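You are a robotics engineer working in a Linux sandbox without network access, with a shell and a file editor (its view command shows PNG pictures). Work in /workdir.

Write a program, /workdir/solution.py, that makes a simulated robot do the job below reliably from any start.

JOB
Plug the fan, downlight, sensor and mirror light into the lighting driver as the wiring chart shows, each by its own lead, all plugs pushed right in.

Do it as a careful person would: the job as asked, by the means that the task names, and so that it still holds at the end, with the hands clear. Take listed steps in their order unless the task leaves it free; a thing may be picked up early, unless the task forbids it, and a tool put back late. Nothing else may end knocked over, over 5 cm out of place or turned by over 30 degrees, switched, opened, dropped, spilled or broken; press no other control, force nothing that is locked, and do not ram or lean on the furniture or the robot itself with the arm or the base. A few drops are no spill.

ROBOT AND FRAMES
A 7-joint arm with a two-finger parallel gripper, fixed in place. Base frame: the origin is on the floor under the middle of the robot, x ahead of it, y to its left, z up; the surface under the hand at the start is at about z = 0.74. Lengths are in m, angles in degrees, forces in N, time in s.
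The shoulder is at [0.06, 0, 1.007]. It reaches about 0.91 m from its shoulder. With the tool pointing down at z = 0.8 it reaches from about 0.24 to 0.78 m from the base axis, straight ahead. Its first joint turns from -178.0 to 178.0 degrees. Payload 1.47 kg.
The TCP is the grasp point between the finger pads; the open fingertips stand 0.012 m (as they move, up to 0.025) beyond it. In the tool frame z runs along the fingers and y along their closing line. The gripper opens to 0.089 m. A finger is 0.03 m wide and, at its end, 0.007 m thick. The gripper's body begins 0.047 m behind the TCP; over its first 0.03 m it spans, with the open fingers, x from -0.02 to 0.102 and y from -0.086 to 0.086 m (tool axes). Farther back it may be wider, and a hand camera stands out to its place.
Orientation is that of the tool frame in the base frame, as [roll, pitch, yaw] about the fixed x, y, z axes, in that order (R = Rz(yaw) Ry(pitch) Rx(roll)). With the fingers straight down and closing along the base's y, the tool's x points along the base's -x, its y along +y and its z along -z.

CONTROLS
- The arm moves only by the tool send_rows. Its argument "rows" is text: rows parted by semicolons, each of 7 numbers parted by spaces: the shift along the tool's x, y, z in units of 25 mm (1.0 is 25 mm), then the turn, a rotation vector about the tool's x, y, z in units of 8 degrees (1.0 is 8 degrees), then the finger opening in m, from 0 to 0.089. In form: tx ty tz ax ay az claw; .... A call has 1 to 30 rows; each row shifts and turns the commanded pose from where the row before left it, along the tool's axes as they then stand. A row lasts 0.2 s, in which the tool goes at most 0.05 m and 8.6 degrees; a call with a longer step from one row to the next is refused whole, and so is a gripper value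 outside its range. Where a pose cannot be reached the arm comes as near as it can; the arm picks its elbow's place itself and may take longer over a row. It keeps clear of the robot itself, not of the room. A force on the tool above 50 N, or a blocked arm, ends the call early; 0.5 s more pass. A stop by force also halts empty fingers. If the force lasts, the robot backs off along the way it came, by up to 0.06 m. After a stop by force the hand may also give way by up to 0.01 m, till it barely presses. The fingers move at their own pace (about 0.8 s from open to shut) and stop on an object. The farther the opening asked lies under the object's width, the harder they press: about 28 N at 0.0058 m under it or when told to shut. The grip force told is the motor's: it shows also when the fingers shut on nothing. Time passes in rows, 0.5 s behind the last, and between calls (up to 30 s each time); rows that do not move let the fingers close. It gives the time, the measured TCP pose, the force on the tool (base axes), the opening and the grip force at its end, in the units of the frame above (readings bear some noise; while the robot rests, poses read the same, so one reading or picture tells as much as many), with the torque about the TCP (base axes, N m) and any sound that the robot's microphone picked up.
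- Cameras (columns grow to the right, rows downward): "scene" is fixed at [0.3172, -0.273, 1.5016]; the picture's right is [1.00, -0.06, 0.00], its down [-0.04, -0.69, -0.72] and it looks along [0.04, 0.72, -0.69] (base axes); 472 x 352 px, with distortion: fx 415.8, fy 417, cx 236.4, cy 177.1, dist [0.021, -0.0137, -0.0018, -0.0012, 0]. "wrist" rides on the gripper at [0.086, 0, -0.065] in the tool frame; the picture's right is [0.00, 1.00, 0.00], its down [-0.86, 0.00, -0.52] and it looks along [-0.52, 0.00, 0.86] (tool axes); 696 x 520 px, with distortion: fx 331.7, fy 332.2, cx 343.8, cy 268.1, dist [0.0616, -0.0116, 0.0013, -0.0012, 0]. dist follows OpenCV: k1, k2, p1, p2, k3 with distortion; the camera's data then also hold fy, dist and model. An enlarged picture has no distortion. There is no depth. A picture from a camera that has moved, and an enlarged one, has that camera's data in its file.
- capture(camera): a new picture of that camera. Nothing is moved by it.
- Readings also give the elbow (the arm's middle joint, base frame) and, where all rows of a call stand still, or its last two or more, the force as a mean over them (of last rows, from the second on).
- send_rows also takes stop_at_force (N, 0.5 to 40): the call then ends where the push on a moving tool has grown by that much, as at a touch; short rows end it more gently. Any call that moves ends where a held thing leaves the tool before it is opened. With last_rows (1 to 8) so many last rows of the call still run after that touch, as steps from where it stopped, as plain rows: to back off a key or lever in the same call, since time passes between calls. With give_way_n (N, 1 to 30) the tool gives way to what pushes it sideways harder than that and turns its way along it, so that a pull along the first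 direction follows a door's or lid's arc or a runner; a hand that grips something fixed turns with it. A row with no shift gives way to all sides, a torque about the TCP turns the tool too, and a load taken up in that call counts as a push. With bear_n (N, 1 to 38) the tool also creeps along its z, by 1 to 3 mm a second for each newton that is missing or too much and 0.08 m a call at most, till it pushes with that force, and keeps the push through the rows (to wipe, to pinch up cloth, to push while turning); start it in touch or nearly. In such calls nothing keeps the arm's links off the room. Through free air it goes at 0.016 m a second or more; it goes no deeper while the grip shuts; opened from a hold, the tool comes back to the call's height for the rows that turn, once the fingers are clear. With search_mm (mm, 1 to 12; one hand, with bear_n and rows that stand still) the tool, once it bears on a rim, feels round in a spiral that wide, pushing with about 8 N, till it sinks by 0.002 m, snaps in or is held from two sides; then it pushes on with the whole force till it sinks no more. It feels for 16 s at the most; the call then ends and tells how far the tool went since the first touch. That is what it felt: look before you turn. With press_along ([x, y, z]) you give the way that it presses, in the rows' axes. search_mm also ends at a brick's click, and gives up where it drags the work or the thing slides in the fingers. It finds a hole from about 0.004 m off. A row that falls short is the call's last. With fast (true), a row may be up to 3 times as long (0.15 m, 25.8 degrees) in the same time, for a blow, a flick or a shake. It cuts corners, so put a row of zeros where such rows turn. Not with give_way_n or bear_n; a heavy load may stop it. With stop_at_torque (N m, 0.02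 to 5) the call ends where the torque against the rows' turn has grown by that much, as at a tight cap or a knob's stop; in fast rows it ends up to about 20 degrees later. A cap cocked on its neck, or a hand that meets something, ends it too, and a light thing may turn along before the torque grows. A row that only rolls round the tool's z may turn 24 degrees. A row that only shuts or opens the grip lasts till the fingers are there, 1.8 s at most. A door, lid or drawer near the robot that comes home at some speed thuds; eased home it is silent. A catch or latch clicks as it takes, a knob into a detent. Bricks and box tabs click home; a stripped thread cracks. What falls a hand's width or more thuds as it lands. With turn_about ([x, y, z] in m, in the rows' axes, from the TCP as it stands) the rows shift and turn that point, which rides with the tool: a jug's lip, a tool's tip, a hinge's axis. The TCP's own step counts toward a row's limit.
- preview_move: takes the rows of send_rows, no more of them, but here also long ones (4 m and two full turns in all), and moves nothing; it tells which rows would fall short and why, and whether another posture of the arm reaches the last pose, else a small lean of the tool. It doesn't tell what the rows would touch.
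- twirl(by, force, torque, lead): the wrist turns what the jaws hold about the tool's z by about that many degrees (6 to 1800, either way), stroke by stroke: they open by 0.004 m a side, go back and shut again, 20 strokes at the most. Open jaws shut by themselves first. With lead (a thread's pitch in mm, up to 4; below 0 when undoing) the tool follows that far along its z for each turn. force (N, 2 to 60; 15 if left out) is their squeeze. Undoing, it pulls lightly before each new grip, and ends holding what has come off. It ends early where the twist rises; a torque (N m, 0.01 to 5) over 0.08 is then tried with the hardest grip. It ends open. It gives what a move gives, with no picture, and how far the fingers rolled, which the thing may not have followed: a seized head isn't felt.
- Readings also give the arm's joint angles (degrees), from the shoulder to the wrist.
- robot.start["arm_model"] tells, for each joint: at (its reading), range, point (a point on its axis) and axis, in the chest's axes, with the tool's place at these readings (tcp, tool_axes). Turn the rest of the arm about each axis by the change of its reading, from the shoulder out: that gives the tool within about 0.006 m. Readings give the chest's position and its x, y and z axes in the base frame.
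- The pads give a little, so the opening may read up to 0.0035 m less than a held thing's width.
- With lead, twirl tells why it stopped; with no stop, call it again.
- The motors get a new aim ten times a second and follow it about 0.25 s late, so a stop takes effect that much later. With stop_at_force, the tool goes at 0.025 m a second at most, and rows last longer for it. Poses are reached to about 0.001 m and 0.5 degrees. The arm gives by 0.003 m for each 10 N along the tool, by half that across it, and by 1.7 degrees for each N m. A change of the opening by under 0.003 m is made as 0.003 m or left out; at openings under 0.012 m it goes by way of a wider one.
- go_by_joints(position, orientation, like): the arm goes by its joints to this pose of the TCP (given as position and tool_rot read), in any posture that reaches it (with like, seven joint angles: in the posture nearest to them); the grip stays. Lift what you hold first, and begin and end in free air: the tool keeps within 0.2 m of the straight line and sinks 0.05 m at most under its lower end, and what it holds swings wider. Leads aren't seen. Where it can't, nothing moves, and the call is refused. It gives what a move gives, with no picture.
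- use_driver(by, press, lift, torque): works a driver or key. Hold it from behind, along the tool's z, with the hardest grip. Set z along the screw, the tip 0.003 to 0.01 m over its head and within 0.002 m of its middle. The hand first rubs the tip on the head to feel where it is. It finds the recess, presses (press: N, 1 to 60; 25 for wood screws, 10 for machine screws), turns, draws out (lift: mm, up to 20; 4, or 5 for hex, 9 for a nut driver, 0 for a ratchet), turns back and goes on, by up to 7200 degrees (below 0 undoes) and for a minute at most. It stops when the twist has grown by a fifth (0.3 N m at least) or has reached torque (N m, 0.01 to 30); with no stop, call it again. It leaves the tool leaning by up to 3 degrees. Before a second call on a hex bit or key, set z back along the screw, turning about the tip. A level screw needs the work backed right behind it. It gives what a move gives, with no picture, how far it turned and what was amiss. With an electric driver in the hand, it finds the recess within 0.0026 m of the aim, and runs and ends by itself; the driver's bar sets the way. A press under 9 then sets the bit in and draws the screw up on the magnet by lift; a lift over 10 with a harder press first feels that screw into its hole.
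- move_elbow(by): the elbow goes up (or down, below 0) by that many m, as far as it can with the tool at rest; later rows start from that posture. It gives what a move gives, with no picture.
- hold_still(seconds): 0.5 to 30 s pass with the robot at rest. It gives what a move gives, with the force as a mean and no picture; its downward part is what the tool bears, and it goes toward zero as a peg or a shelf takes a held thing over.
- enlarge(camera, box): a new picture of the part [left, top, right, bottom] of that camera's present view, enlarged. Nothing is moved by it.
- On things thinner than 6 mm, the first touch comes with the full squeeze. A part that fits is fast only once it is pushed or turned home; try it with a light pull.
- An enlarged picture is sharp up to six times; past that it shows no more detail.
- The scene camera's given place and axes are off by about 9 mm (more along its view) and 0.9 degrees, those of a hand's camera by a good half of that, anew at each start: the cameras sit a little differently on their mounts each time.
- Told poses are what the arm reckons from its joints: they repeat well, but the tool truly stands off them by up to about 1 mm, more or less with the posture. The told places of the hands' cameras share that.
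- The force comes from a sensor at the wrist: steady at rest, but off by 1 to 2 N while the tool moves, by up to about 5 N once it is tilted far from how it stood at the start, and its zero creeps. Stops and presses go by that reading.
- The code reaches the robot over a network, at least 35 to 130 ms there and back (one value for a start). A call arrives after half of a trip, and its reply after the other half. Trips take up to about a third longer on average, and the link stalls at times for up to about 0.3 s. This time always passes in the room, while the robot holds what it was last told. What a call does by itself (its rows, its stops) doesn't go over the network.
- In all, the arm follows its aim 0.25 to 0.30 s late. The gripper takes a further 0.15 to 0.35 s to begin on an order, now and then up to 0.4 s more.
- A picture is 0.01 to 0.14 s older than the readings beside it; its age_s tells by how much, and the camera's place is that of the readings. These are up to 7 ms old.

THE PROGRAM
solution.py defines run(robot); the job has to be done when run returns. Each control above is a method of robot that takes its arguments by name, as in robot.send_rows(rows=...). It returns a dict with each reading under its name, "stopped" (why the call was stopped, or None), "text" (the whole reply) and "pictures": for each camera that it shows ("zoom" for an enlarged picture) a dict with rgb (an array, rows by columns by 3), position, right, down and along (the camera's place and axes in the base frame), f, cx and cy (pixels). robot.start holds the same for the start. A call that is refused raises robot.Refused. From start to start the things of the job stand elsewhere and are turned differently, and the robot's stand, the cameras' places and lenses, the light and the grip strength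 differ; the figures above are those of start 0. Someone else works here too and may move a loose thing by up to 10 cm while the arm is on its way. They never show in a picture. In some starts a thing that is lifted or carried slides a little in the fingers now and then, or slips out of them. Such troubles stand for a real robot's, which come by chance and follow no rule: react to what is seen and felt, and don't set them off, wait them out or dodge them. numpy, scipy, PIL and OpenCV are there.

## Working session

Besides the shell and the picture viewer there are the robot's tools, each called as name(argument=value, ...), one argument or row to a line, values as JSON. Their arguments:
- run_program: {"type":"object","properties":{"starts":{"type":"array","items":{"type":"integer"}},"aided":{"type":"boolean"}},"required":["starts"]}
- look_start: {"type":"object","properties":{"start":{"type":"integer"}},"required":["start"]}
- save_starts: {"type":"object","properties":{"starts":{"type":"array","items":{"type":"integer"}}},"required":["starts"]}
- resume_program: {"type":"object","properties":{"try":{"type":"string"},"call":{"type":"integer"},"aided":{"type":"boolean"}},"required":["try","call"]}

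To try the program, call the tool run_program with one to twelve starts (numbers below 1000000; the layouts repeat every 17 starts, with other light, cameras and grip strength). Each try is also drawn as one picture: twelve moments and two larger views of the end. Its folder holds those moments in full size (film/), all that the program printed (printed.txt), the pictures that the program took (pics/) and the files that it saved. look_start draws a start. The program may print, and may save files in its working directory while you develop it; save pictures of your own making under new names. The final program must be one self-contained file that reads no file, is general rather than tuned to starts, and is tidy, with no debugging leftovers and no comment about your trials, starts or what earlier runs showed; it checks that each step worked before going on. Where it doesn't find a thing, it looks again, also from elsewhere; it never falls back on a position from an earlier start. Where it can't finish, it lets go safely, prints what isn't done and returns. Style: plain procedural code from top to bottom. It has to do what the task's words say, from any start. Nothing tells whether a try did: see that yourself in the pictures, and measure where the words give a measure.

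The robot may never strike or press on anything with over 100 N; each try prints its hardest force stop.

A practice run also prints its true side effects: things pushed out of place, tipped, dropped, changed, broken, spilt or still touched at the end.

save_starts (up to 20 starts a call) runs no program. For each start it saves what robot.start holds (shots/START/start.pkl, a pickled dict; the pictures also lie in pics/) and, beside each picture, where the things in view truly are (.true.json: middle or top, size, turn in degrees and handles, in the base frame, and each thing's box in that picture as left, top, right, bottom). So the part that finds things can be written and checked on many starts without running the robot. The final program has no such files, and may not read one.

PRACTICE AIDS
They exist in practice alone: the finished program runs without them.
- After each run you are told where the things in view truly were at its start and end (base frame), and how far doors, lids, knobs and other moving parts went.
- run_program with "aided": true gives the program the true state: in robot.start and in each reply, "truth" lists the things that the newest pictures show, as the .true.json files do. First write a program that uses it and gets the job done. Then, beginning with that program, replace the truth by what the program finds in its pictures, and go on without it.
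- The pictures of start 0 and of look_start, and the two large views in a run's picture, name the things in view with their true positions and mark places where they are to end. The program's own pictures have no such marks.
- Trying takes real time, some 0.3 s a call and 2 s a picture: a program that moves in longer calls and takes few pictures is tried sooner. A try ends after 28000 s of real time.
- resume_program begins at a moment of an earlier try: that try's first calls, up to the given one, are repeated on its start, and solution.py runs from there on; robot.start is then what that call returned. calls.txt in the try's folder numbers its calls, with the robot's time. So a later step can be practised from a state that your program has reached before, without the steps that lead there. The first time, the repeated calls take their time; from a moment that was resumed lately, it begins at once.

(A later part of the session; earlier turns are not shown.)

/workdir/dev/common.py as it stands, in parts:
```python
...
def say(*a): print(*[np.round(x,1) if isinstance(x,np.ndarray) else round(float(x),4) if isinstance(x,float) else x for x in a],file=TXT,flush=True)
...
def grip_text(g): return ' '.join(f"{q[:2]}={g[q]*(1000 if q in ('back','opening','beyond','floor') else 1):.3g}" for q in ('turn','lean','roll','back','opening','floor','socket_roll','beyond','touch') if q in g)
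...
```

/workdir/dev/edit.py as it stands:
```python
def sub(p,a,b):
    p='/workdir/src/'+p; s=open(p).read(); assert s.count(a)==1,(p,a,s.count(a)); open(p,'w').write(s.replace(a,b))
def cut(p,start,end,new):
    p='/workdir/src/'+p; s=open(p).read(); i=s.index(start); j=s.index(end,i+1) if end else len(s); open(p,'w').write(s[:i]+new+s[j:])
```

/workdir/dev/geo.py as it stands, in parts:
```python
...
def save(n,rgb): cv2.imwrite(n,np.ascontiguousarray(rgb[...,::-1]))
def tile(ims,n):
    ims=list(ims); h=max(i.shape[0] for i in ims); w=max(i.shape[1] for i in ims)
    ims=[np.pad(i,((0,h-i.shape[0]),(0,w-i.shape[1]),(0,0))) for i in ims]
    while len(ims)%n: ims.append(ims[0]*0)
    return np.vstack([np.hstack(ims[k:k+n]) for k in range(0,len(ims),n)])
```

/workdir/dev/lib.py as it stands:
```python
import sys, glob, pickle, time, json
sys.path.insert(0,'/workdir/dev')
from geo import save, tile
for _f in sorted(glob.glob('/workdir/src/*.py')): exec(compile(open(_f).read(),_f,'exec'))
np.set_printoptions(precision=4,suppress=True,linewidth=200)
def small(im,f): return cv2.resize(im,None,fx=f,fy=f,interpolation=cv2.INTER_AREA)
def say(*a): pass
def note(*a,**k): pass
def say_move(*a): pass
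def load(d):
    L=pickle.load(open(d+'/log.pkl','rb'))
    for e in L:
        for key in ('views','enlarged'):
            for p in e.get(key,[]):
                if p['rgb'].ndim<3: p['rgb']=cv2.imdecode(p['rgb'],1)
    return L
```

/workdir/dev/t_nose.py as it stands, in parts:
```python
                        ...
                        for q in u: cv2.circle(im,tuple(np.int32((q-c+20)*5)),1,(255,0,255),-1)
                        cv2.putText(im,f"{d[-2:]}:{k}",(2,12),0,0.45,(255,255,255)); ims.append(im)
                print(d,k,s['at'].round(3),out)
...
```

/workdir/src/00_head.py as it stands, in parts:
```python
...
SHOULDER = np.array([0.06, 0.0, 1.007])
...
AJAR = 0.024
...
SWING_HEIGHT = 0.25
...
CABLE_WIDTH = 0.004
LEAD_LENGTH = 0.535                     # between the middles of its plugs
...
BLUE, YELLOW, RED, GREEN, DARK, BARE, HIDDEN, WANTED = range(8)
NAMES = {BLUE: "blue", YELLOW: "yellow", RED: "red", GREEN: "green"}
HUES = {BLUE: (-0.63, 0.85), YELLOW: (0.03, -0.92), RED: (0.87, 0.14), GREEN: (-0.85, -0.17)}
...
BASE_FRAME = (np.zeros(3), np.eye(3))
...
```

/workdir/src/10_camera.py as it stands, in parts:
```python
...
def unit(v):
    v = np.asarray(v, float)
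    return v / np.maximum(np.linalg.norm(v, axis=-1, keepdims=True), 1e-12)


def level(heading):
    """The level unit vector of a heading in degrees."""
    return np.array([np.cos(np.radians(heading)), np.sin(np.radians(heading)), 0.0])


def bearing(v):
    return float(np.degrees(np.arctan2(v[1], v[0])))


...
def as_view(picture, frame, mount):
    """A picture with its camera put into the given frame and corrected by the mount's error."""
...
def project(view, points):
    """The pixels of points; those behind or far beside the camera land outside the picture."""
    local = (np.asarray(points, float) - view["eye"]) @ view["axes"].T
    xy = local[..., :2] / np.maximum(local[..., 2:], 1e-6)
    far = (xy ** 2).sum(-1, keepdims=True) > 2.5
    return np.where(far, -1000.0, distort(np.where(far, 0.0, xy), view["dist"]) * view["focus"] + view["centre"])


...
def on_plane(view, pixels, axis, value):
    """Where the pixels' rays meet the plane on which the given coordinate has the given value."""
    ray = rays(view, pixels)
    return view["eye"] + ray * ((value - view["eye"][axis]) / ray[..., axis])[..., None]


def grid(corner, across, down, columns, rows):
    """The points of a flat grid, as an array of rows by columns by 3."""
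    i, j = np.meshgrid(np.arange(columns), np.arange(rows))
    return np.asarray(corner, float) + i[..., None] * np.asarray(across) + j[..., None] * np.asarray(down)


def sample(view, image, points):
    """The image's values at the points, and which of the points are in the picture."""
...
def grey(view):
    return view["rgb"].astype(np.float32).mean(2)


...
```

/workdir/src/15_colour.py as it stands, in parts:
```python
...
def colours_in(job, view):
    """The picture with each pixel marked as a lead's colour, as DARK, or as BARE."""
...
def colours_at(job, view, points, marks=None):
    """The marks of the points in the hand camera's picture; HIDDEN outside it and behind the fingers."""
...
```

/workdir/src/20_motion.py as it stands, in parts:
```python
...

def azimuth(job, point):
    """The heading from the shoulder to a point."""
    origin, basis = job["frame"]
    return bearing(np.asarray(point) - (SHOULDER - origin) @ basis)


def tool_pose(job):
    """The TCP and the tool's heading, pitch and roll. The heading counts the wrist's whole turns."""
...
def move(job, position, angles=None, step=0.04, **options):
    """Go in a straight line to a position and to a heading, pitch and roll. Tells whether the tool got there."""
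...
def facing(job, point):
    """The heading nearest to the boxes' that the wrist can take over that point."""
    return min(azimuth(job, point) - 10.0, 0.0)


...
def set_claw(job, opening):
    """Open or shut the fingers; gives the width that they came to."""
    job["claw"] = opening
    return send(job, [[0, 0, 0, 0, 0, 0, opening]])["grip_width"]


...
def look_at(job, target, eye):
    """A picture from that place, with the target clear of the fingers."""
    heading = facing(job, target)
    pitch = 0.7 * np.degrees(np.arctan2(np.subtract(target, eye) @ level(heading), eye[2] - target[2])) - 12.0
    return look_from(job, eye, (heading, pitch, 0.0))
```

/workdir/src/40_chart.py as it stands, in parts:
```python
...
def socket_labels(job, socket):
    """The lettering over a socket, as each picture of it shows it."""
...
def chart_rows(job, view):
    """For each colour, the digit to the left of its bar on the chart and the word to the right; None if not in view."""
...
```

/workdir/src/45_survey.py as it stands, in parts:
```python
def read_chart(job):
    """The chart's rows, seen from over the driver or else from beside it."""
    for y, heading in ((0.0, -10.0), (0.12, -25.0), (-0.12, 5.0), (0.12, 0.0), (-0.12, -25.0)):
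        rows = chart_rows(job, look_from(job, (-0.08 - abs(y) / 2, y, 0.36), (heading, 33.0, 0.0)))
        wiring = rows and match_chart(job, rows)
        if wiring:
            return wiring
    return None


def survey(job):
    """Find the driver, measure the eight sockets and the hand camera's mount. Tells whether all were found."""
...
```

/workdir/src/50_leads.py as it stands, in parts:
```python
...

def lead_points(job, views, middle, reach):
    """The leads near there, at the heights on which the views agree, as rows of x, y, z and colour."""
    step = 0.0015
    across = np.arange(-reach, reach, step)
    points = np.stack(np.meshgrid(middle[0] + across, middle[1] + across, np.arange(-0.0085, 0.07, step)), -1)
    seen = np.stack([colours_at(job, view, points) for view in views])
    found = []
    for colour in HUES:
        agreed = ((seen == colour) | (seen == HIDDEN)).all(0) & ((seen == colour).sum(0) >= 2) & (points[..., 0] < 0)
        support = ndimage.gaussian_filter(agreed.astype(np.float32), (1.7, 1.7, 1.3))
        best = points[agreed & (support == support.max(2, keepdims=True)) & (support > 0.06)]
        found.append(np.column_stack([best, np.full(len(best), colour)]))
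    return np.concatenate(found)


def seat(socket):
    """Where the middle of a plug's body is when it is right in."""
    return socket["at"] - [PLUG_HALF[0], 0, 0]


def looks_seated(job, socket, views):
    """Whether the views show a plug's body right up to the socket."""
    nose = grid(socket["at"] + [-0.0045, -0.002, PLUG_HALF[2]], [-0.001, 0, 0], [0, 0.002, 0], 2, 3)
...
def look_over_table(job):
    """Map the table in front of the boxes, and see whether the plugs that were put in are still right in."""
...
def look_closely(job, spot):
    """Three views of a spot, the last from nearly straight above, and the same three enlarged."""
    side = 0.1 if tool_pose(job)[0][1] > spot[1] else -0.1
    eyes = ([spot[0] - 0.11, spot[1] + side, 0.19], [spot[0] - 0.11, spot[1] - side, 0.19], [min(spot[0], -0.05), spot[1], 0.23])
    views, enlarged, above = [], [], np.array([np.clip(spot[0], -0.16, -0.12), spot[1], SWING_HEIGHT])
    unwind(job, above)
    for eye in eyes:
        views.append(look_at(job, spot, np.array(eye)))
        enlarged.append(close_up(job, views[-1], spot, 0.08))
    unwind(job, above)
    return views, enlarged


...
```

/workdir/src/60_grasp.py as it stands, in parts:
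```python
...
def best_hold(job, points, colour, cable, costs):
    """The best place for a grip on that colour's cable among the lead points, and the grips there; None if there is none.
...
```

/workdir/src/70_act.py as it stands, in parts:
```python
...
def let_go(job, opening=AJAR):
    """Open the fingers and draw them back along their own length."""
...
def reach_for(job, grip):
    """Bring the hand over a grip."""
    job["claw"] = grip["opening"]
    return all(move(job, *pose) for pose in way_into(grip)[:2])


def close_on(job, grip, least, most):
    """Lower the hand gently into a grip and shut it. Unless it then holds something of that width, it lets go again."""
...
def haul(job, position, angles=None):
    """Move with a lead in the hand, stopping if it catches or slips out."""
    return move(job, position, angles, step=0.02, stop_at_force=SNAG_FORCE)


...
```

View /workdir/view/b.png

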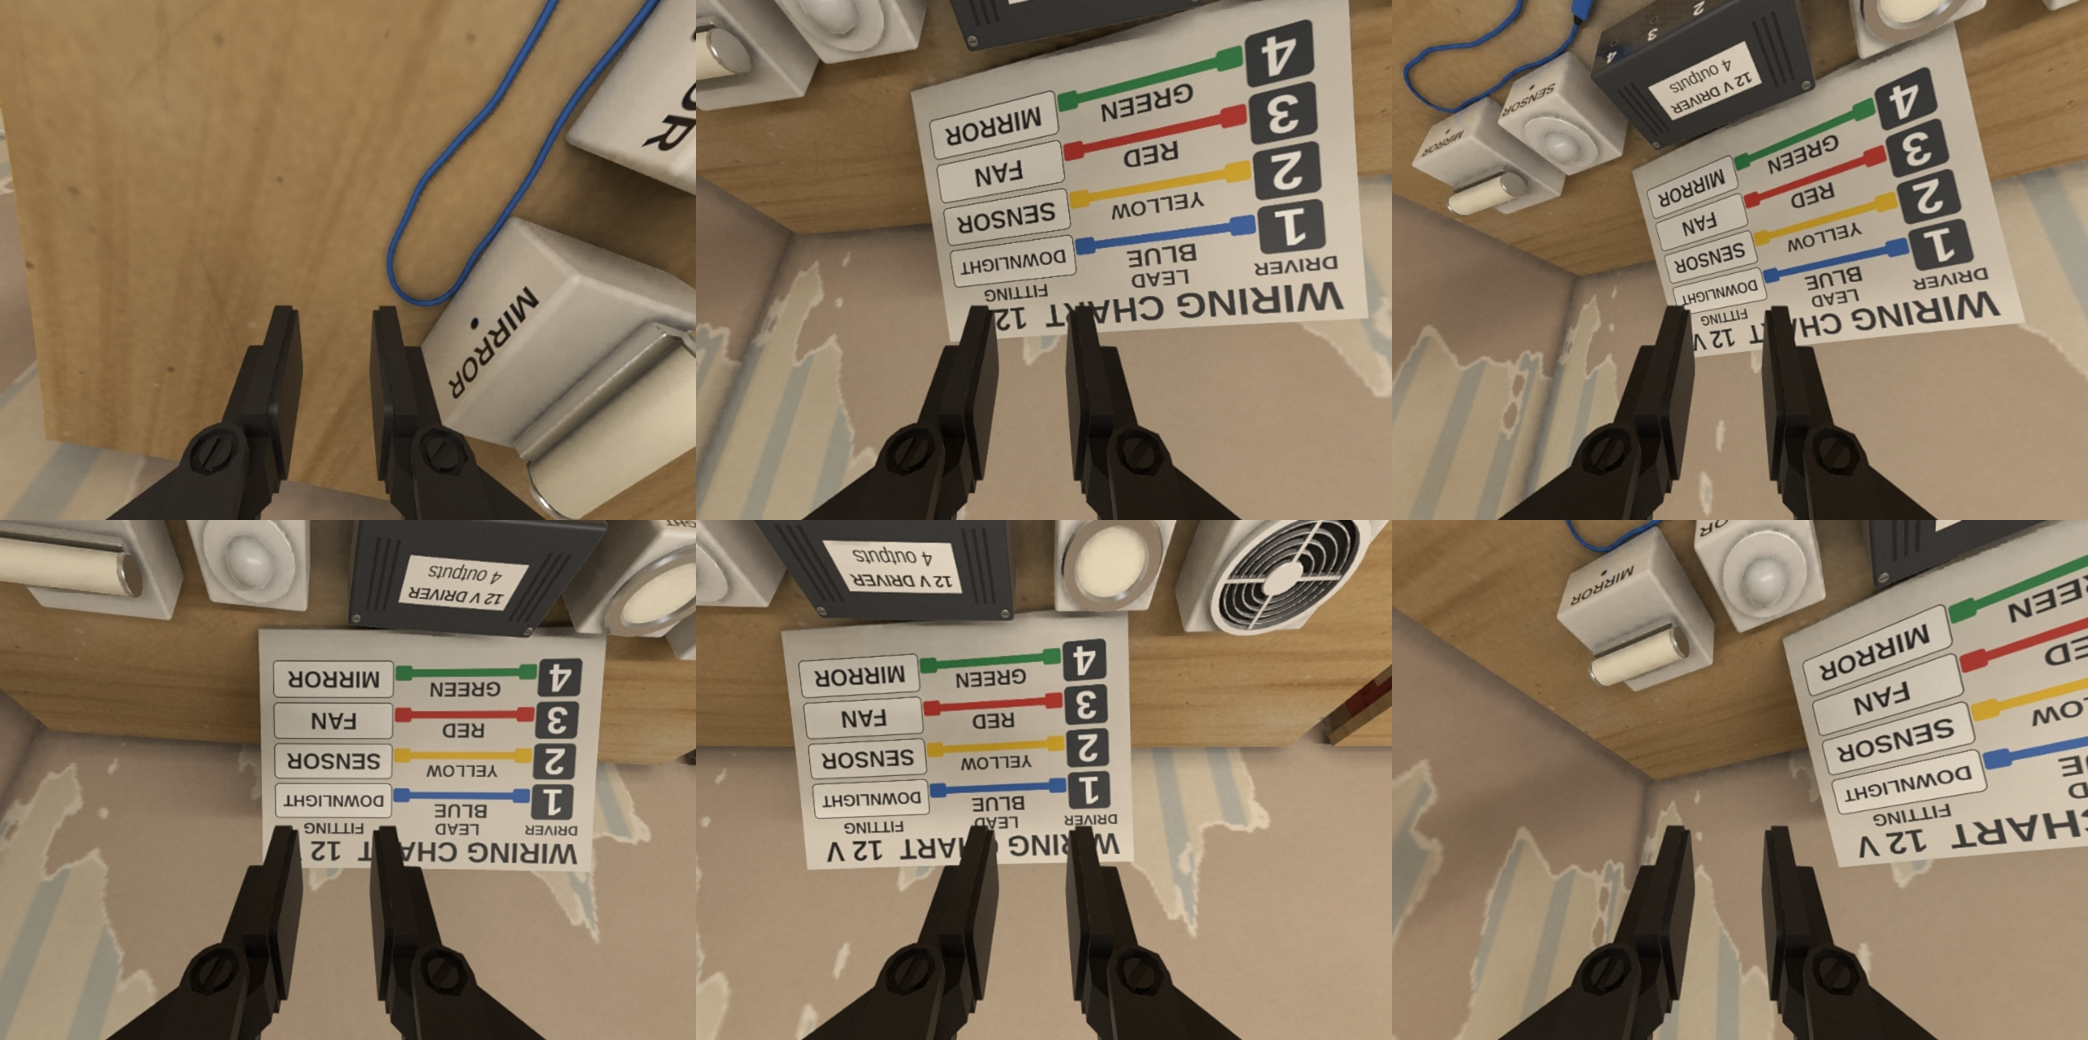

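```bash
cd /workdir && cat src/30_driver.py | sed -n 28,50p; cat > dev/t_replay.py <<'E'
exec(open('dev/lib.py').read())
d=sys.argv[1]
def pic(f):
    p=json.load(open(f[:-4]+'.json')); p['rgb']=cv2.imread(f)[...,::-1].copy(); return p
P=[pic(f) for f in sorted(glob.glob(d+'/pics/*wrist.png'))[1:20]]
print({k:v for k,v in P[0].items() if k!='rgb'})
it=iter(P)
def look_from(job,*a): return as_view(next(it),job['frame'],job['mount'])
class R: start={'pictures':{'scene':pic(d+'/pics/000_scene.png'),'wrist':pic(d+'/pics/000_wrist.png')}}
job=dict(robot=R,frame=BASE_FRAME,mount=np.zeros(6),sockets=[])
print(survey(job),job['table_colour'],[s['at'].round(3) for s in job['sockets']])
ims=[]
for k in range(5):
    v=look_from(job); rows=chart_rows(job,v); print(k,rows is not None)
    m=colours_in(job,v); ims.append(np.uint8([[0,0,255],[255,255,0],[255,0,0],[0,255,0],[0,0,0],[128,128,128]])[m][::2,::2])
    if rows:
        for side,is_port in enumerate((True,False)):
            so=[s for s in job['sockets'] if s['is_port']==is_port]; labels=[socket_labels(job,s) for s in so]
            print([len(l) for l in labels],np.array([[max([l@row[side] for l in seen],default=0) for seen in labels] for row in rows.values()]).round(2).tolist())
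save('view/b.png',tile(ims,3))
E
python3 dev/t_replay.py runs/018_start10
```

```text
    return frame


def find_driver(job):
    """Set the row's frame from the first pictures, or else by looking round from above."""
    for picture in job["robot"].start["pictures"].values():
        frame = driver_frame(as_view(picture, BASE_FRAME, np.zeros(6)))
        if frame is not None:
            job["frame"] = frame
            return True
    here = azimuth(job, tool_pose(job)[0])
    for swing in (0, -40, -80, -40, 0, 40, 80):
        eye = SHOULDER + level(here + swing) * 0.32 + [0, 0, 0.17]
        frame = driver_frame(look_from(job, eye, (here + swing - 20, 5, 0))) or driver_frame(look(job, "scene"))
        if frame is not None:
            job["frame"] = frame
            return True
    return False


{'position': [0.254, 0.3048, 1.0805], 'right': [-0.5706, 0.8212, 0.0017], 'down': [0.7042, 0.4882, 0.5154], 'along': [0.4224, 0.2952, -0.857], 'f': 331.7, 'cx': 343.8, 'cy': 268.1, 'fy': 332.2, 'dist': [0.0616, -0.0116, 0.0013, -0.0012, 0], 'model': 'radial', 'age_s': 0.033}
True [ 0.2192 -0.4096] [array([-0.   ,  0.325,  0.036]), array([0.   , 0.18 , 0.036]), array([-0.   ,  0.069,  0.036]), array([-0.   ,  0.023,  0.036]), array([ 0.   , -0.023,  0.036]), array([ 0.   , -0.069,  0.036]), array([ 0.   , -0.18 ,  0.036]), array([-0.   , -0.325,  0.036])]
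0 True
[2, 2, 3, 2] [[0.99, 0.41, 0.21, -0.11], [0.41, 0.99, 0.56, -0.21], [0.18, 0.59, 0.98, -0.02], [-0.08, -0.14, 0.12, 0.99]]
[3, 2, 2, 3] [[0.09, 0.09, 0.13, 0.14], [0.11, 0.07, 0.91, 0.18], [0.96, 0.11, 0.08, 0.05], [0.12, 0.04, 0.01, 0.91]]
1 False
2 True
[2, 2, 3, 2] [[0.99, 0.39, 0.19, -0.13], [0.4, 0.99, 0.56, -0.21], [0.19, 0.56, 0.99, 0.01], [-0.06, -0.14, 0.12, 0.99]]
[3, 2, 2, 3] [[0.11, 0.07, 0.14, 0.16], [0.1, 0.03, 0.94, 0.2], [0.99, 0.14, 0.09, 0.06], [0.11, 0.03, 0.06, 0.96]]
3 True
[2, 2, 3, 2] [[1.0, 0.42, 0.2, -0.13], [0.4, 0.99, 0.55, -0.21], [0.13, 0.57, 0.99, 0.01], [-0.12, -0.14, 0.11, 0.99]]
[3, 2, 2, 3] [[0.09, 0.11, 0.15, 0.15], [0.11, 0.04, 0.93, 0.21], [0.97, 0.11, 0.08, 0.07], [0.1, 0.04, 0.05, 0.95]]
4 False
```

```bash
cd /workdir && cat >> dev/t_replay.py <<'E'
ims=[]
for s in job['sockets']:
    if s['is_port']: continue
    step,width=0.0004,0.088
    points = grid(s["at"] + [0, width / 2, 0.031], [0, -step, 0], [0, 0, -step], int(width / step), 62)
    for p in s['pictures']:
        v=as_view(p,job['frame'],job['mount']); patch,ins=sample(v,grey(v),points)
        ink = cv2.normalize(-patch, None, 0, 255, cv2.NORM_MINMAX).astype(np.uint8); mask = cv2.threshold(ink, 0, 255, cv2.THRESH_OTSU)[1]
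        ims.append(cv2.resize(np.dstack([np.vstack([np.uint8(patch),mask])]*3),None,fx=2,fy=2))
save('view/b.png',tile(ims,4))
E
python3 dev/t_replay.py runs/018_start10 >/dev/null
```

```text
(no output)
```

View /workdir/view/b.png

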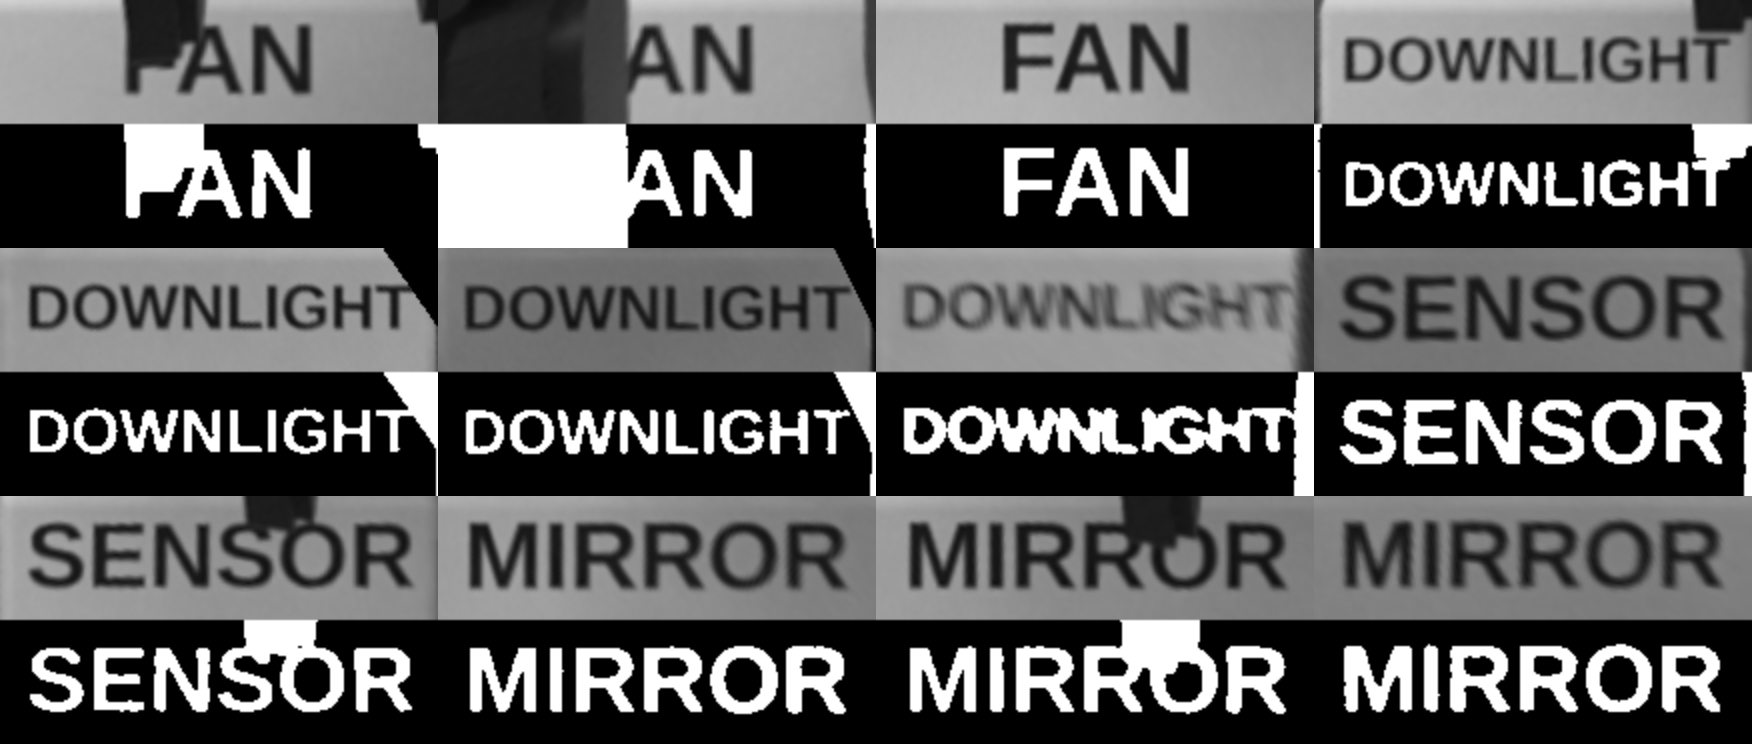

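```bash
cd /workdir && python3 - <<'E'
exec(open('dev/edit.py').read())
sub('45_survey.py','''        if wiring:
            return wiring
''','''        if wiring:
            return wiring
        for socket in job["sockets"]:
            socket["pictures"].append(look_at(job, socket["at"] + [0, 0, 0.035], socket["at"] + [-0.15, y / 3, 0.14])["told"])
''')
sub('45_survey.py','''"""The chart's rows, seen from over the driver or else from beside it."""''','''"""For each colour, its port and its fitting's socket. In doubt it looks again at the chart and at the labels."""''')
cut('50_leads.py',"def lead_points","def seat",'''def lead_points(job, views, middle, reach):
    """The leads near there, at the heights on which the views agree, as rows of x, y, z and colour.

    A raised point is left out if each view sees cable on the table behind it: two legs side by side give such ghosts."""
    step = 0.0015
    across = np.arange(-reach, reach, step)
    points = np.stack(np.meshgrid(middle[0] + across, middle[1] + across, np.arange(-0.0085, 0.07, step)), -1)
    seen = np.stack([colours_at(job, view, points) for view in views])
    found = []
    for colour in HUES:
        agreed = ((seen == colour) | (seen == HIDDEN)).all(0) & ((seen == colour).sum(0) >= 2) & (seen[-1] == colour) & (points[..., 0] < 0)
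        raised = agreed & (points[..., 2] > 0.018)
        behind = [view["eye"] + (points[raised] - view["eye"]) * ((view["eye"][2] - CABLE_WIDTH / 2) / (view["eye"][2] - points[raised][:, 2:]))
                  for view in views]
        agreed[raised] = np.mean([np.isin(colours_at(job, view, spots), (colour, HIDDEN)) for spots in behind for view in views], 0) < 0.85
        support = ndimage.gaussian_filter(agreed.astype(np.float32), (1.7, 1.7, 1.3))
        best = points[agreed & (support == support.max(2, keepdims=True)) & (support > 0.06)]
        found.append(np.column_stack([best, np.full(len(best), colour)]))
    return np.concatenate(found)


''')
E
cat > dev/t_ghost.py <<'E'
exec(open('dev/lib.py').read())
ims=[]
def top(P,mid):
    im=np.full((140,140,3),60,np.uint8)
    for p in P[np.argsort(P[:,2])]:
        if p[3]<4:
            u,v=int(70-(p[1]-mid[1])*1000),int(70-(p[0]-mid[0])*1000); c=np.array([[0,0,255],[255,255,0],[255,0,0],[0,255,0]])[int(p[3])]
            cv2.circle(im,(u,v),1,(255,255,255) if p[2]>0.018 else tuple(map(int,c)),-1)
    return im
for d in sys.argv[1:]:
    for k,e in enumerate([e for e in pickle.load(open(d+'/log.pkl','rb')) if e['kind']=='cable']):
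        V=[as_view({**p,'rgb':cv2.imdecode(p['rgb'],1)},e['frame'],e['mount']) for p in e['views']]; job=dict(table_colour=e['table_colour'])
        if (e['points'][:,2]>0.018).sum()<30: continue
        P=lead_points(job,V,e['at'],0.07); pts=grid(e['at']*[1,1,0]+[0.07,0.07,0.002],[0,-0.001,0],[-0.001,0,0],140,140)
        im=np.hstack([sample(V[-1],V[-1]['rgb'],pts)[0],top(e['points'],e['at']),top(P,e['at'])]); cv2.putText(im,f"{d[-2:]}:{k}",(2,12),0,0.45,(255,255,255)); ims.append(im)
save('view/b.png',tile(ims,4))
E
python3 dev/t_ghost.py runs/018_start{15,8,3,11,9}
```

```text
(no output)
```

View /workdir/view/b.png

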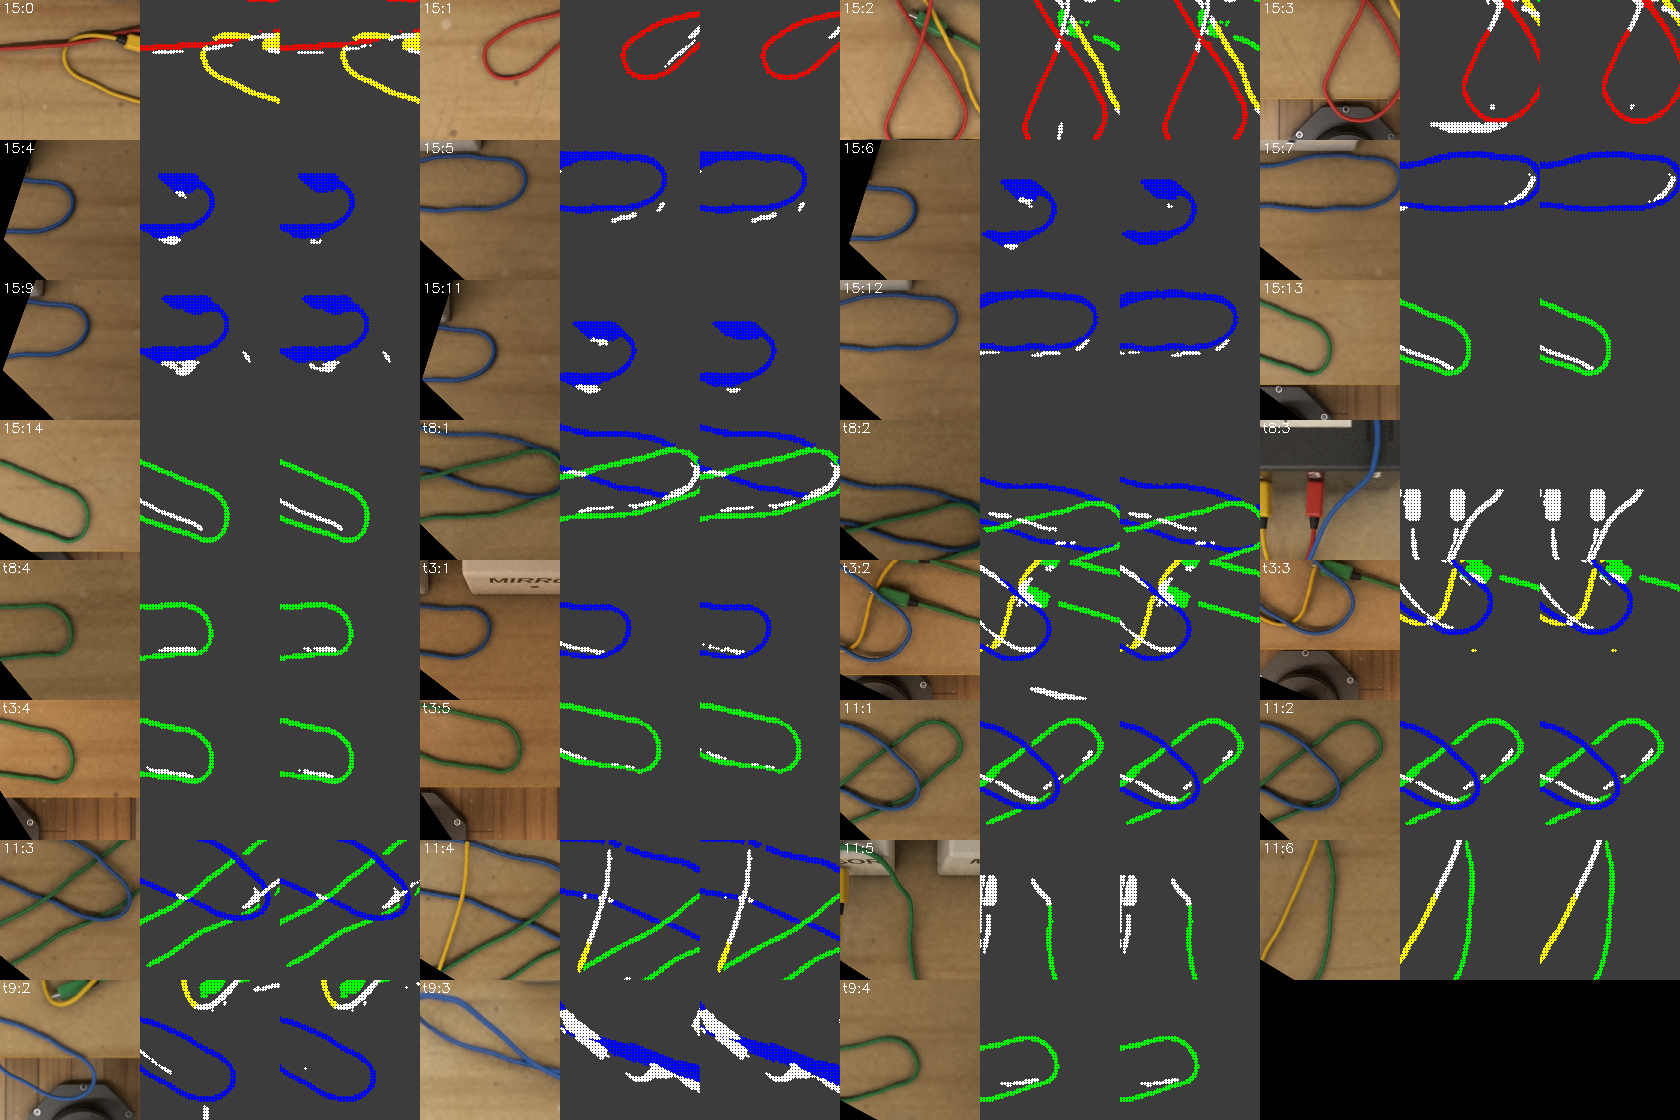

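```bash
cd /workdir && python3 - <<'E'
exec(open('dev/edit.py').read())
cut('50_leads.py',"def lead_points","def seat",'''def lead_points(job, views, middle, reach):
    """The leads near there, at the heights on which the views agree, as rows of x, y, z and colour.

    A raised point is left out if each view has cable on the table behind it: two legs side by side give such ghosts."""
    step = 0.0015
    across = np.arange(-reach, reach, step)
    points = np.stack(np.meshgrid(middle[0] + across, middle[1] + across, np.arange(-0.0085, 0.07, step)), -1)
    table = grid([middle[0] - 0.18, middle[1] - 0.18, CABLE_WIDTH / 2], [step, 0, 0], [0, step, 0], 240, 240)
    seen, seen_on_table = (np.stack([colours_at(job, view, where) for view in views]) for where in (points, table))
    found = []
    for colour in HUES:
        agreed, lying = (np.isin(marks, (colour, HIDDEN)).all(0) & ((marks == colour).sum(0) >= 2) for marks in (seen, seen_on_table))
        agreed &= (seen[-1] == colour) & (points[..., 0] < 0)
        raised = agreed & (points[..., 2] > 0.018)
        behind = [on_plane(view, project(view, points[raised]), 2, CABLE_WIDTH / 2) for view in views]
        agreed[raised] = (cKDTree(table[lying]).query(behind)[0] > 0.004).any(0)
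        support = ndimage.gaussian_filter(agreed.astype(np.float32), (1.7, 1.7, 1.3))
        best = points[agreed & (support == support.max(2, keepdims=True)) & (support > 0.06)]
        found.append(np.column_stack([best, np.full(len(best), colour)]))
    return np.concatenate(found)


''')
sub('50_leads.py','''    side = 0.1 if tool_pose(job)[0][1] > spot[1] else -0.1
    eyes = ([spot[0] - 0.11, spot[1] + side, 0.19], [spot[0] - 0.11, spot[1] - side, 0.19], [min(spot[0], -0.05), spot[1], 0.23])
    views, enlarged, above = [], [], np.array([np.clip(spot[0], -0.16, -0.12), spot[1], SWING_HEIGHT])
''','''    x, y, _ = spot - level(azimuth(job, spot)) * max(np.linalg.norm((spot - shoulder(job))[:2]) - 0.61, 0)
    side = 0.1 if tool_pose(job)[0][1] > y else -0.1
    eyes = ([x - 0.11, y + side, 0.19], [x - 0.11, y - side, 0.19], [min(x, -0.05), y, 0.23])
    views, enlarged, above = [], [], np.array([np.clip(x, -0.16, -0.12), y, SWING_HEIGHT])
''')
sub('20_motion.py','''def azimuth(job, point):
    """The heading from the shoulder to a point."""
    origin, basis = job["frame"]
    return bearing(np.asarray(point) - (SHOULDER - origin) @ basis)
''','''def shoulder(job):
    origin, basis = job["frame"]
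    return (SHOULDER - origin) @ basis


def azimuth(job, point):
    """The heading from the shoulder to a point."""
    return bearing(point - shoulder(job))
''')
sub('20_motion.py',"    heading = facing(job, target)\n    pitch","    heading = min(facing(job, target), facing(job, eye))\n    pitch")
E
python3 dev/t_ghost.py runs/018_start{15,8,3,11,9}
cat > dev/x_creep.py <<'E'
def lift_try(job, colour, variant):
    cable, lengths = job["leads"][colour]["cable"], job["leads"][colour]["lengths"]
    costs = 60 * np.abs(lengths - LEAD_LENGTH / 2)
    spot = cable[costs.argmin()]
    views, _ = look_closely(job, spot)
    hold = best_hold(job, lead_points(job, views, spot, 0.07), colour, cable, costs)
    if hold is None: say("no hold"); return
    grip = hold["grips"][0]; g, a = grip["position"], grip["angles"]
    say(NAMES[colour], variant, hold["at"] * 1000, grip_text(grip))
    if not (reach_for(job, grip) and close_on(job, grip, 0.001, 0.006)): return
    W = []
    def w(tag): W.append(f"{tag}:{job['reading']['grip_width']*1000:.1f}@{job['reading']['time_s']-t0:.0f}")
    def wait(n):
        for _ in range(n):
            job["reading"] = job["robot"].hold_still(seconds=15); w("wait")
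    t0 = job["reading"]["time_s"]
    toward = cable[lengths < 0.05].mean(0) - g; toward[2] = 0; toward = unit(toward)
    top = np.array([-0.15, g[1] + toward[1] * 0.2, 0.37])
    if variant == "light": set_claw(job, 0.0025); w("claw")
    move(job, g + [0, 0, 0.03], step=0.02); w("30")
    if variant == "low": wait(2)
    if variant == "slow":
        for k in (1, 2, 3): haul(job, g + (top - g) * k / 3); w("up")
    else:
        move(job, top, step=0.02); w("top")
    if variant == "roll":
        move(job, top, a + [0, 0, 40]); w("roll")
    wait(3)
    if variant == "slow":
        haul(job, top + [0, 0.2 * np.sign(toward[1]), 0]); w("over"); haul(job, top); w("back")
    move(job, top, a + [40 * np.sign(-180 - a[0]), 0, 0]); w("turn"); move(job, top, a); w("turn")
    move(job, top - [0, 0, 0.08], step=0.02); move(job, [-0.15, g[1] - toward[1] * 0.03, 0.04], step=0.02); w("down")
    say("  ", *W)
    let_go(job)


def real_run(robot):
    picture = robot.start["pictures"]["wrist"]
    tool = Rotation.from_euler("xyz", robot.start["tool_rot"], degrees=True).as_matrix()
    job = {"robot": robot, "reading": robot.start, "heard": "", "claw": AJAR, "frame": BASE_FRAME, "mount": np.zeros(6),
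           "eye": np.subtract(picture["position"], robot.start["position"]) @ tool, "sockets": [], "steps": dict.fromkeys(NAMES, 0), "tries": [], "grips": []}
    survey(job); job["wiring"] = read_chart(job); look_over_table(job)
    V = ["low", "slow", "roll", "light", "fast"]; k = int(abs(robot.start["position"][0] * 10000) + abs(job["table_colour"][0] * 1000)) % 5
    for j, c in enumerate((YELLOW, GREEN, RED, BLUE)):
        lift_try(job, c, V[(k + j) % 5]); look_over_table(job)
E
dev/build.sh dev/common.py dev/x_creep.py
```

```text
/workdir/src/10_camera.py:38: RuntimeWarning: overflow encountered in multiply
  r2 = x * x + y * y
/workdir/src/10_camera.py:39: RuntimeWarning: invalid value encountered in multiply
  gain = 1 + r2 * (k1 + r2 * (k2 + r2 * k3))
/workdir/src/10_camera.py:40: RuntimeWarning: overflow encountered in multiply
  return np.stack([x * gain + 2 * p1 * x * y + p2 * (r2 + 2 * x * x),
/workdir/src/10_camera.py:41: RuntimeWarning: overflow encountered in multiply
  y * gain + 2 * p2 * x * y + p1 * (r2 + 2 * y * y)], -1)
Traceback (most recent call last):
  File "/workdir/dev/t_ghost.py", line 14, in <module>
    P=lead_points(job,V,e['at'],0.07); pts=grid(e['at']*[1,1,0]+[0.07,0.07,0.002],[0,-0.001,0],[-0.001,0,0],140,140)
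  File "/workdir/src/50_leads.py", line 108, in lead_points
    agreed[raised] = (cKDTree(table[lying]).query(behind)[0] > 0.004).any(0)
                      ~~~~~~~~~~~~~~~~~~~~~~~~~~~^^^^^^^^
  File "scipy/spatial/_ckdtree.pyx", line 794, in scipy.spatial._ckdtree.cKDTree.query
ValueError: 'x' must be finite, check for nan or inf values
```

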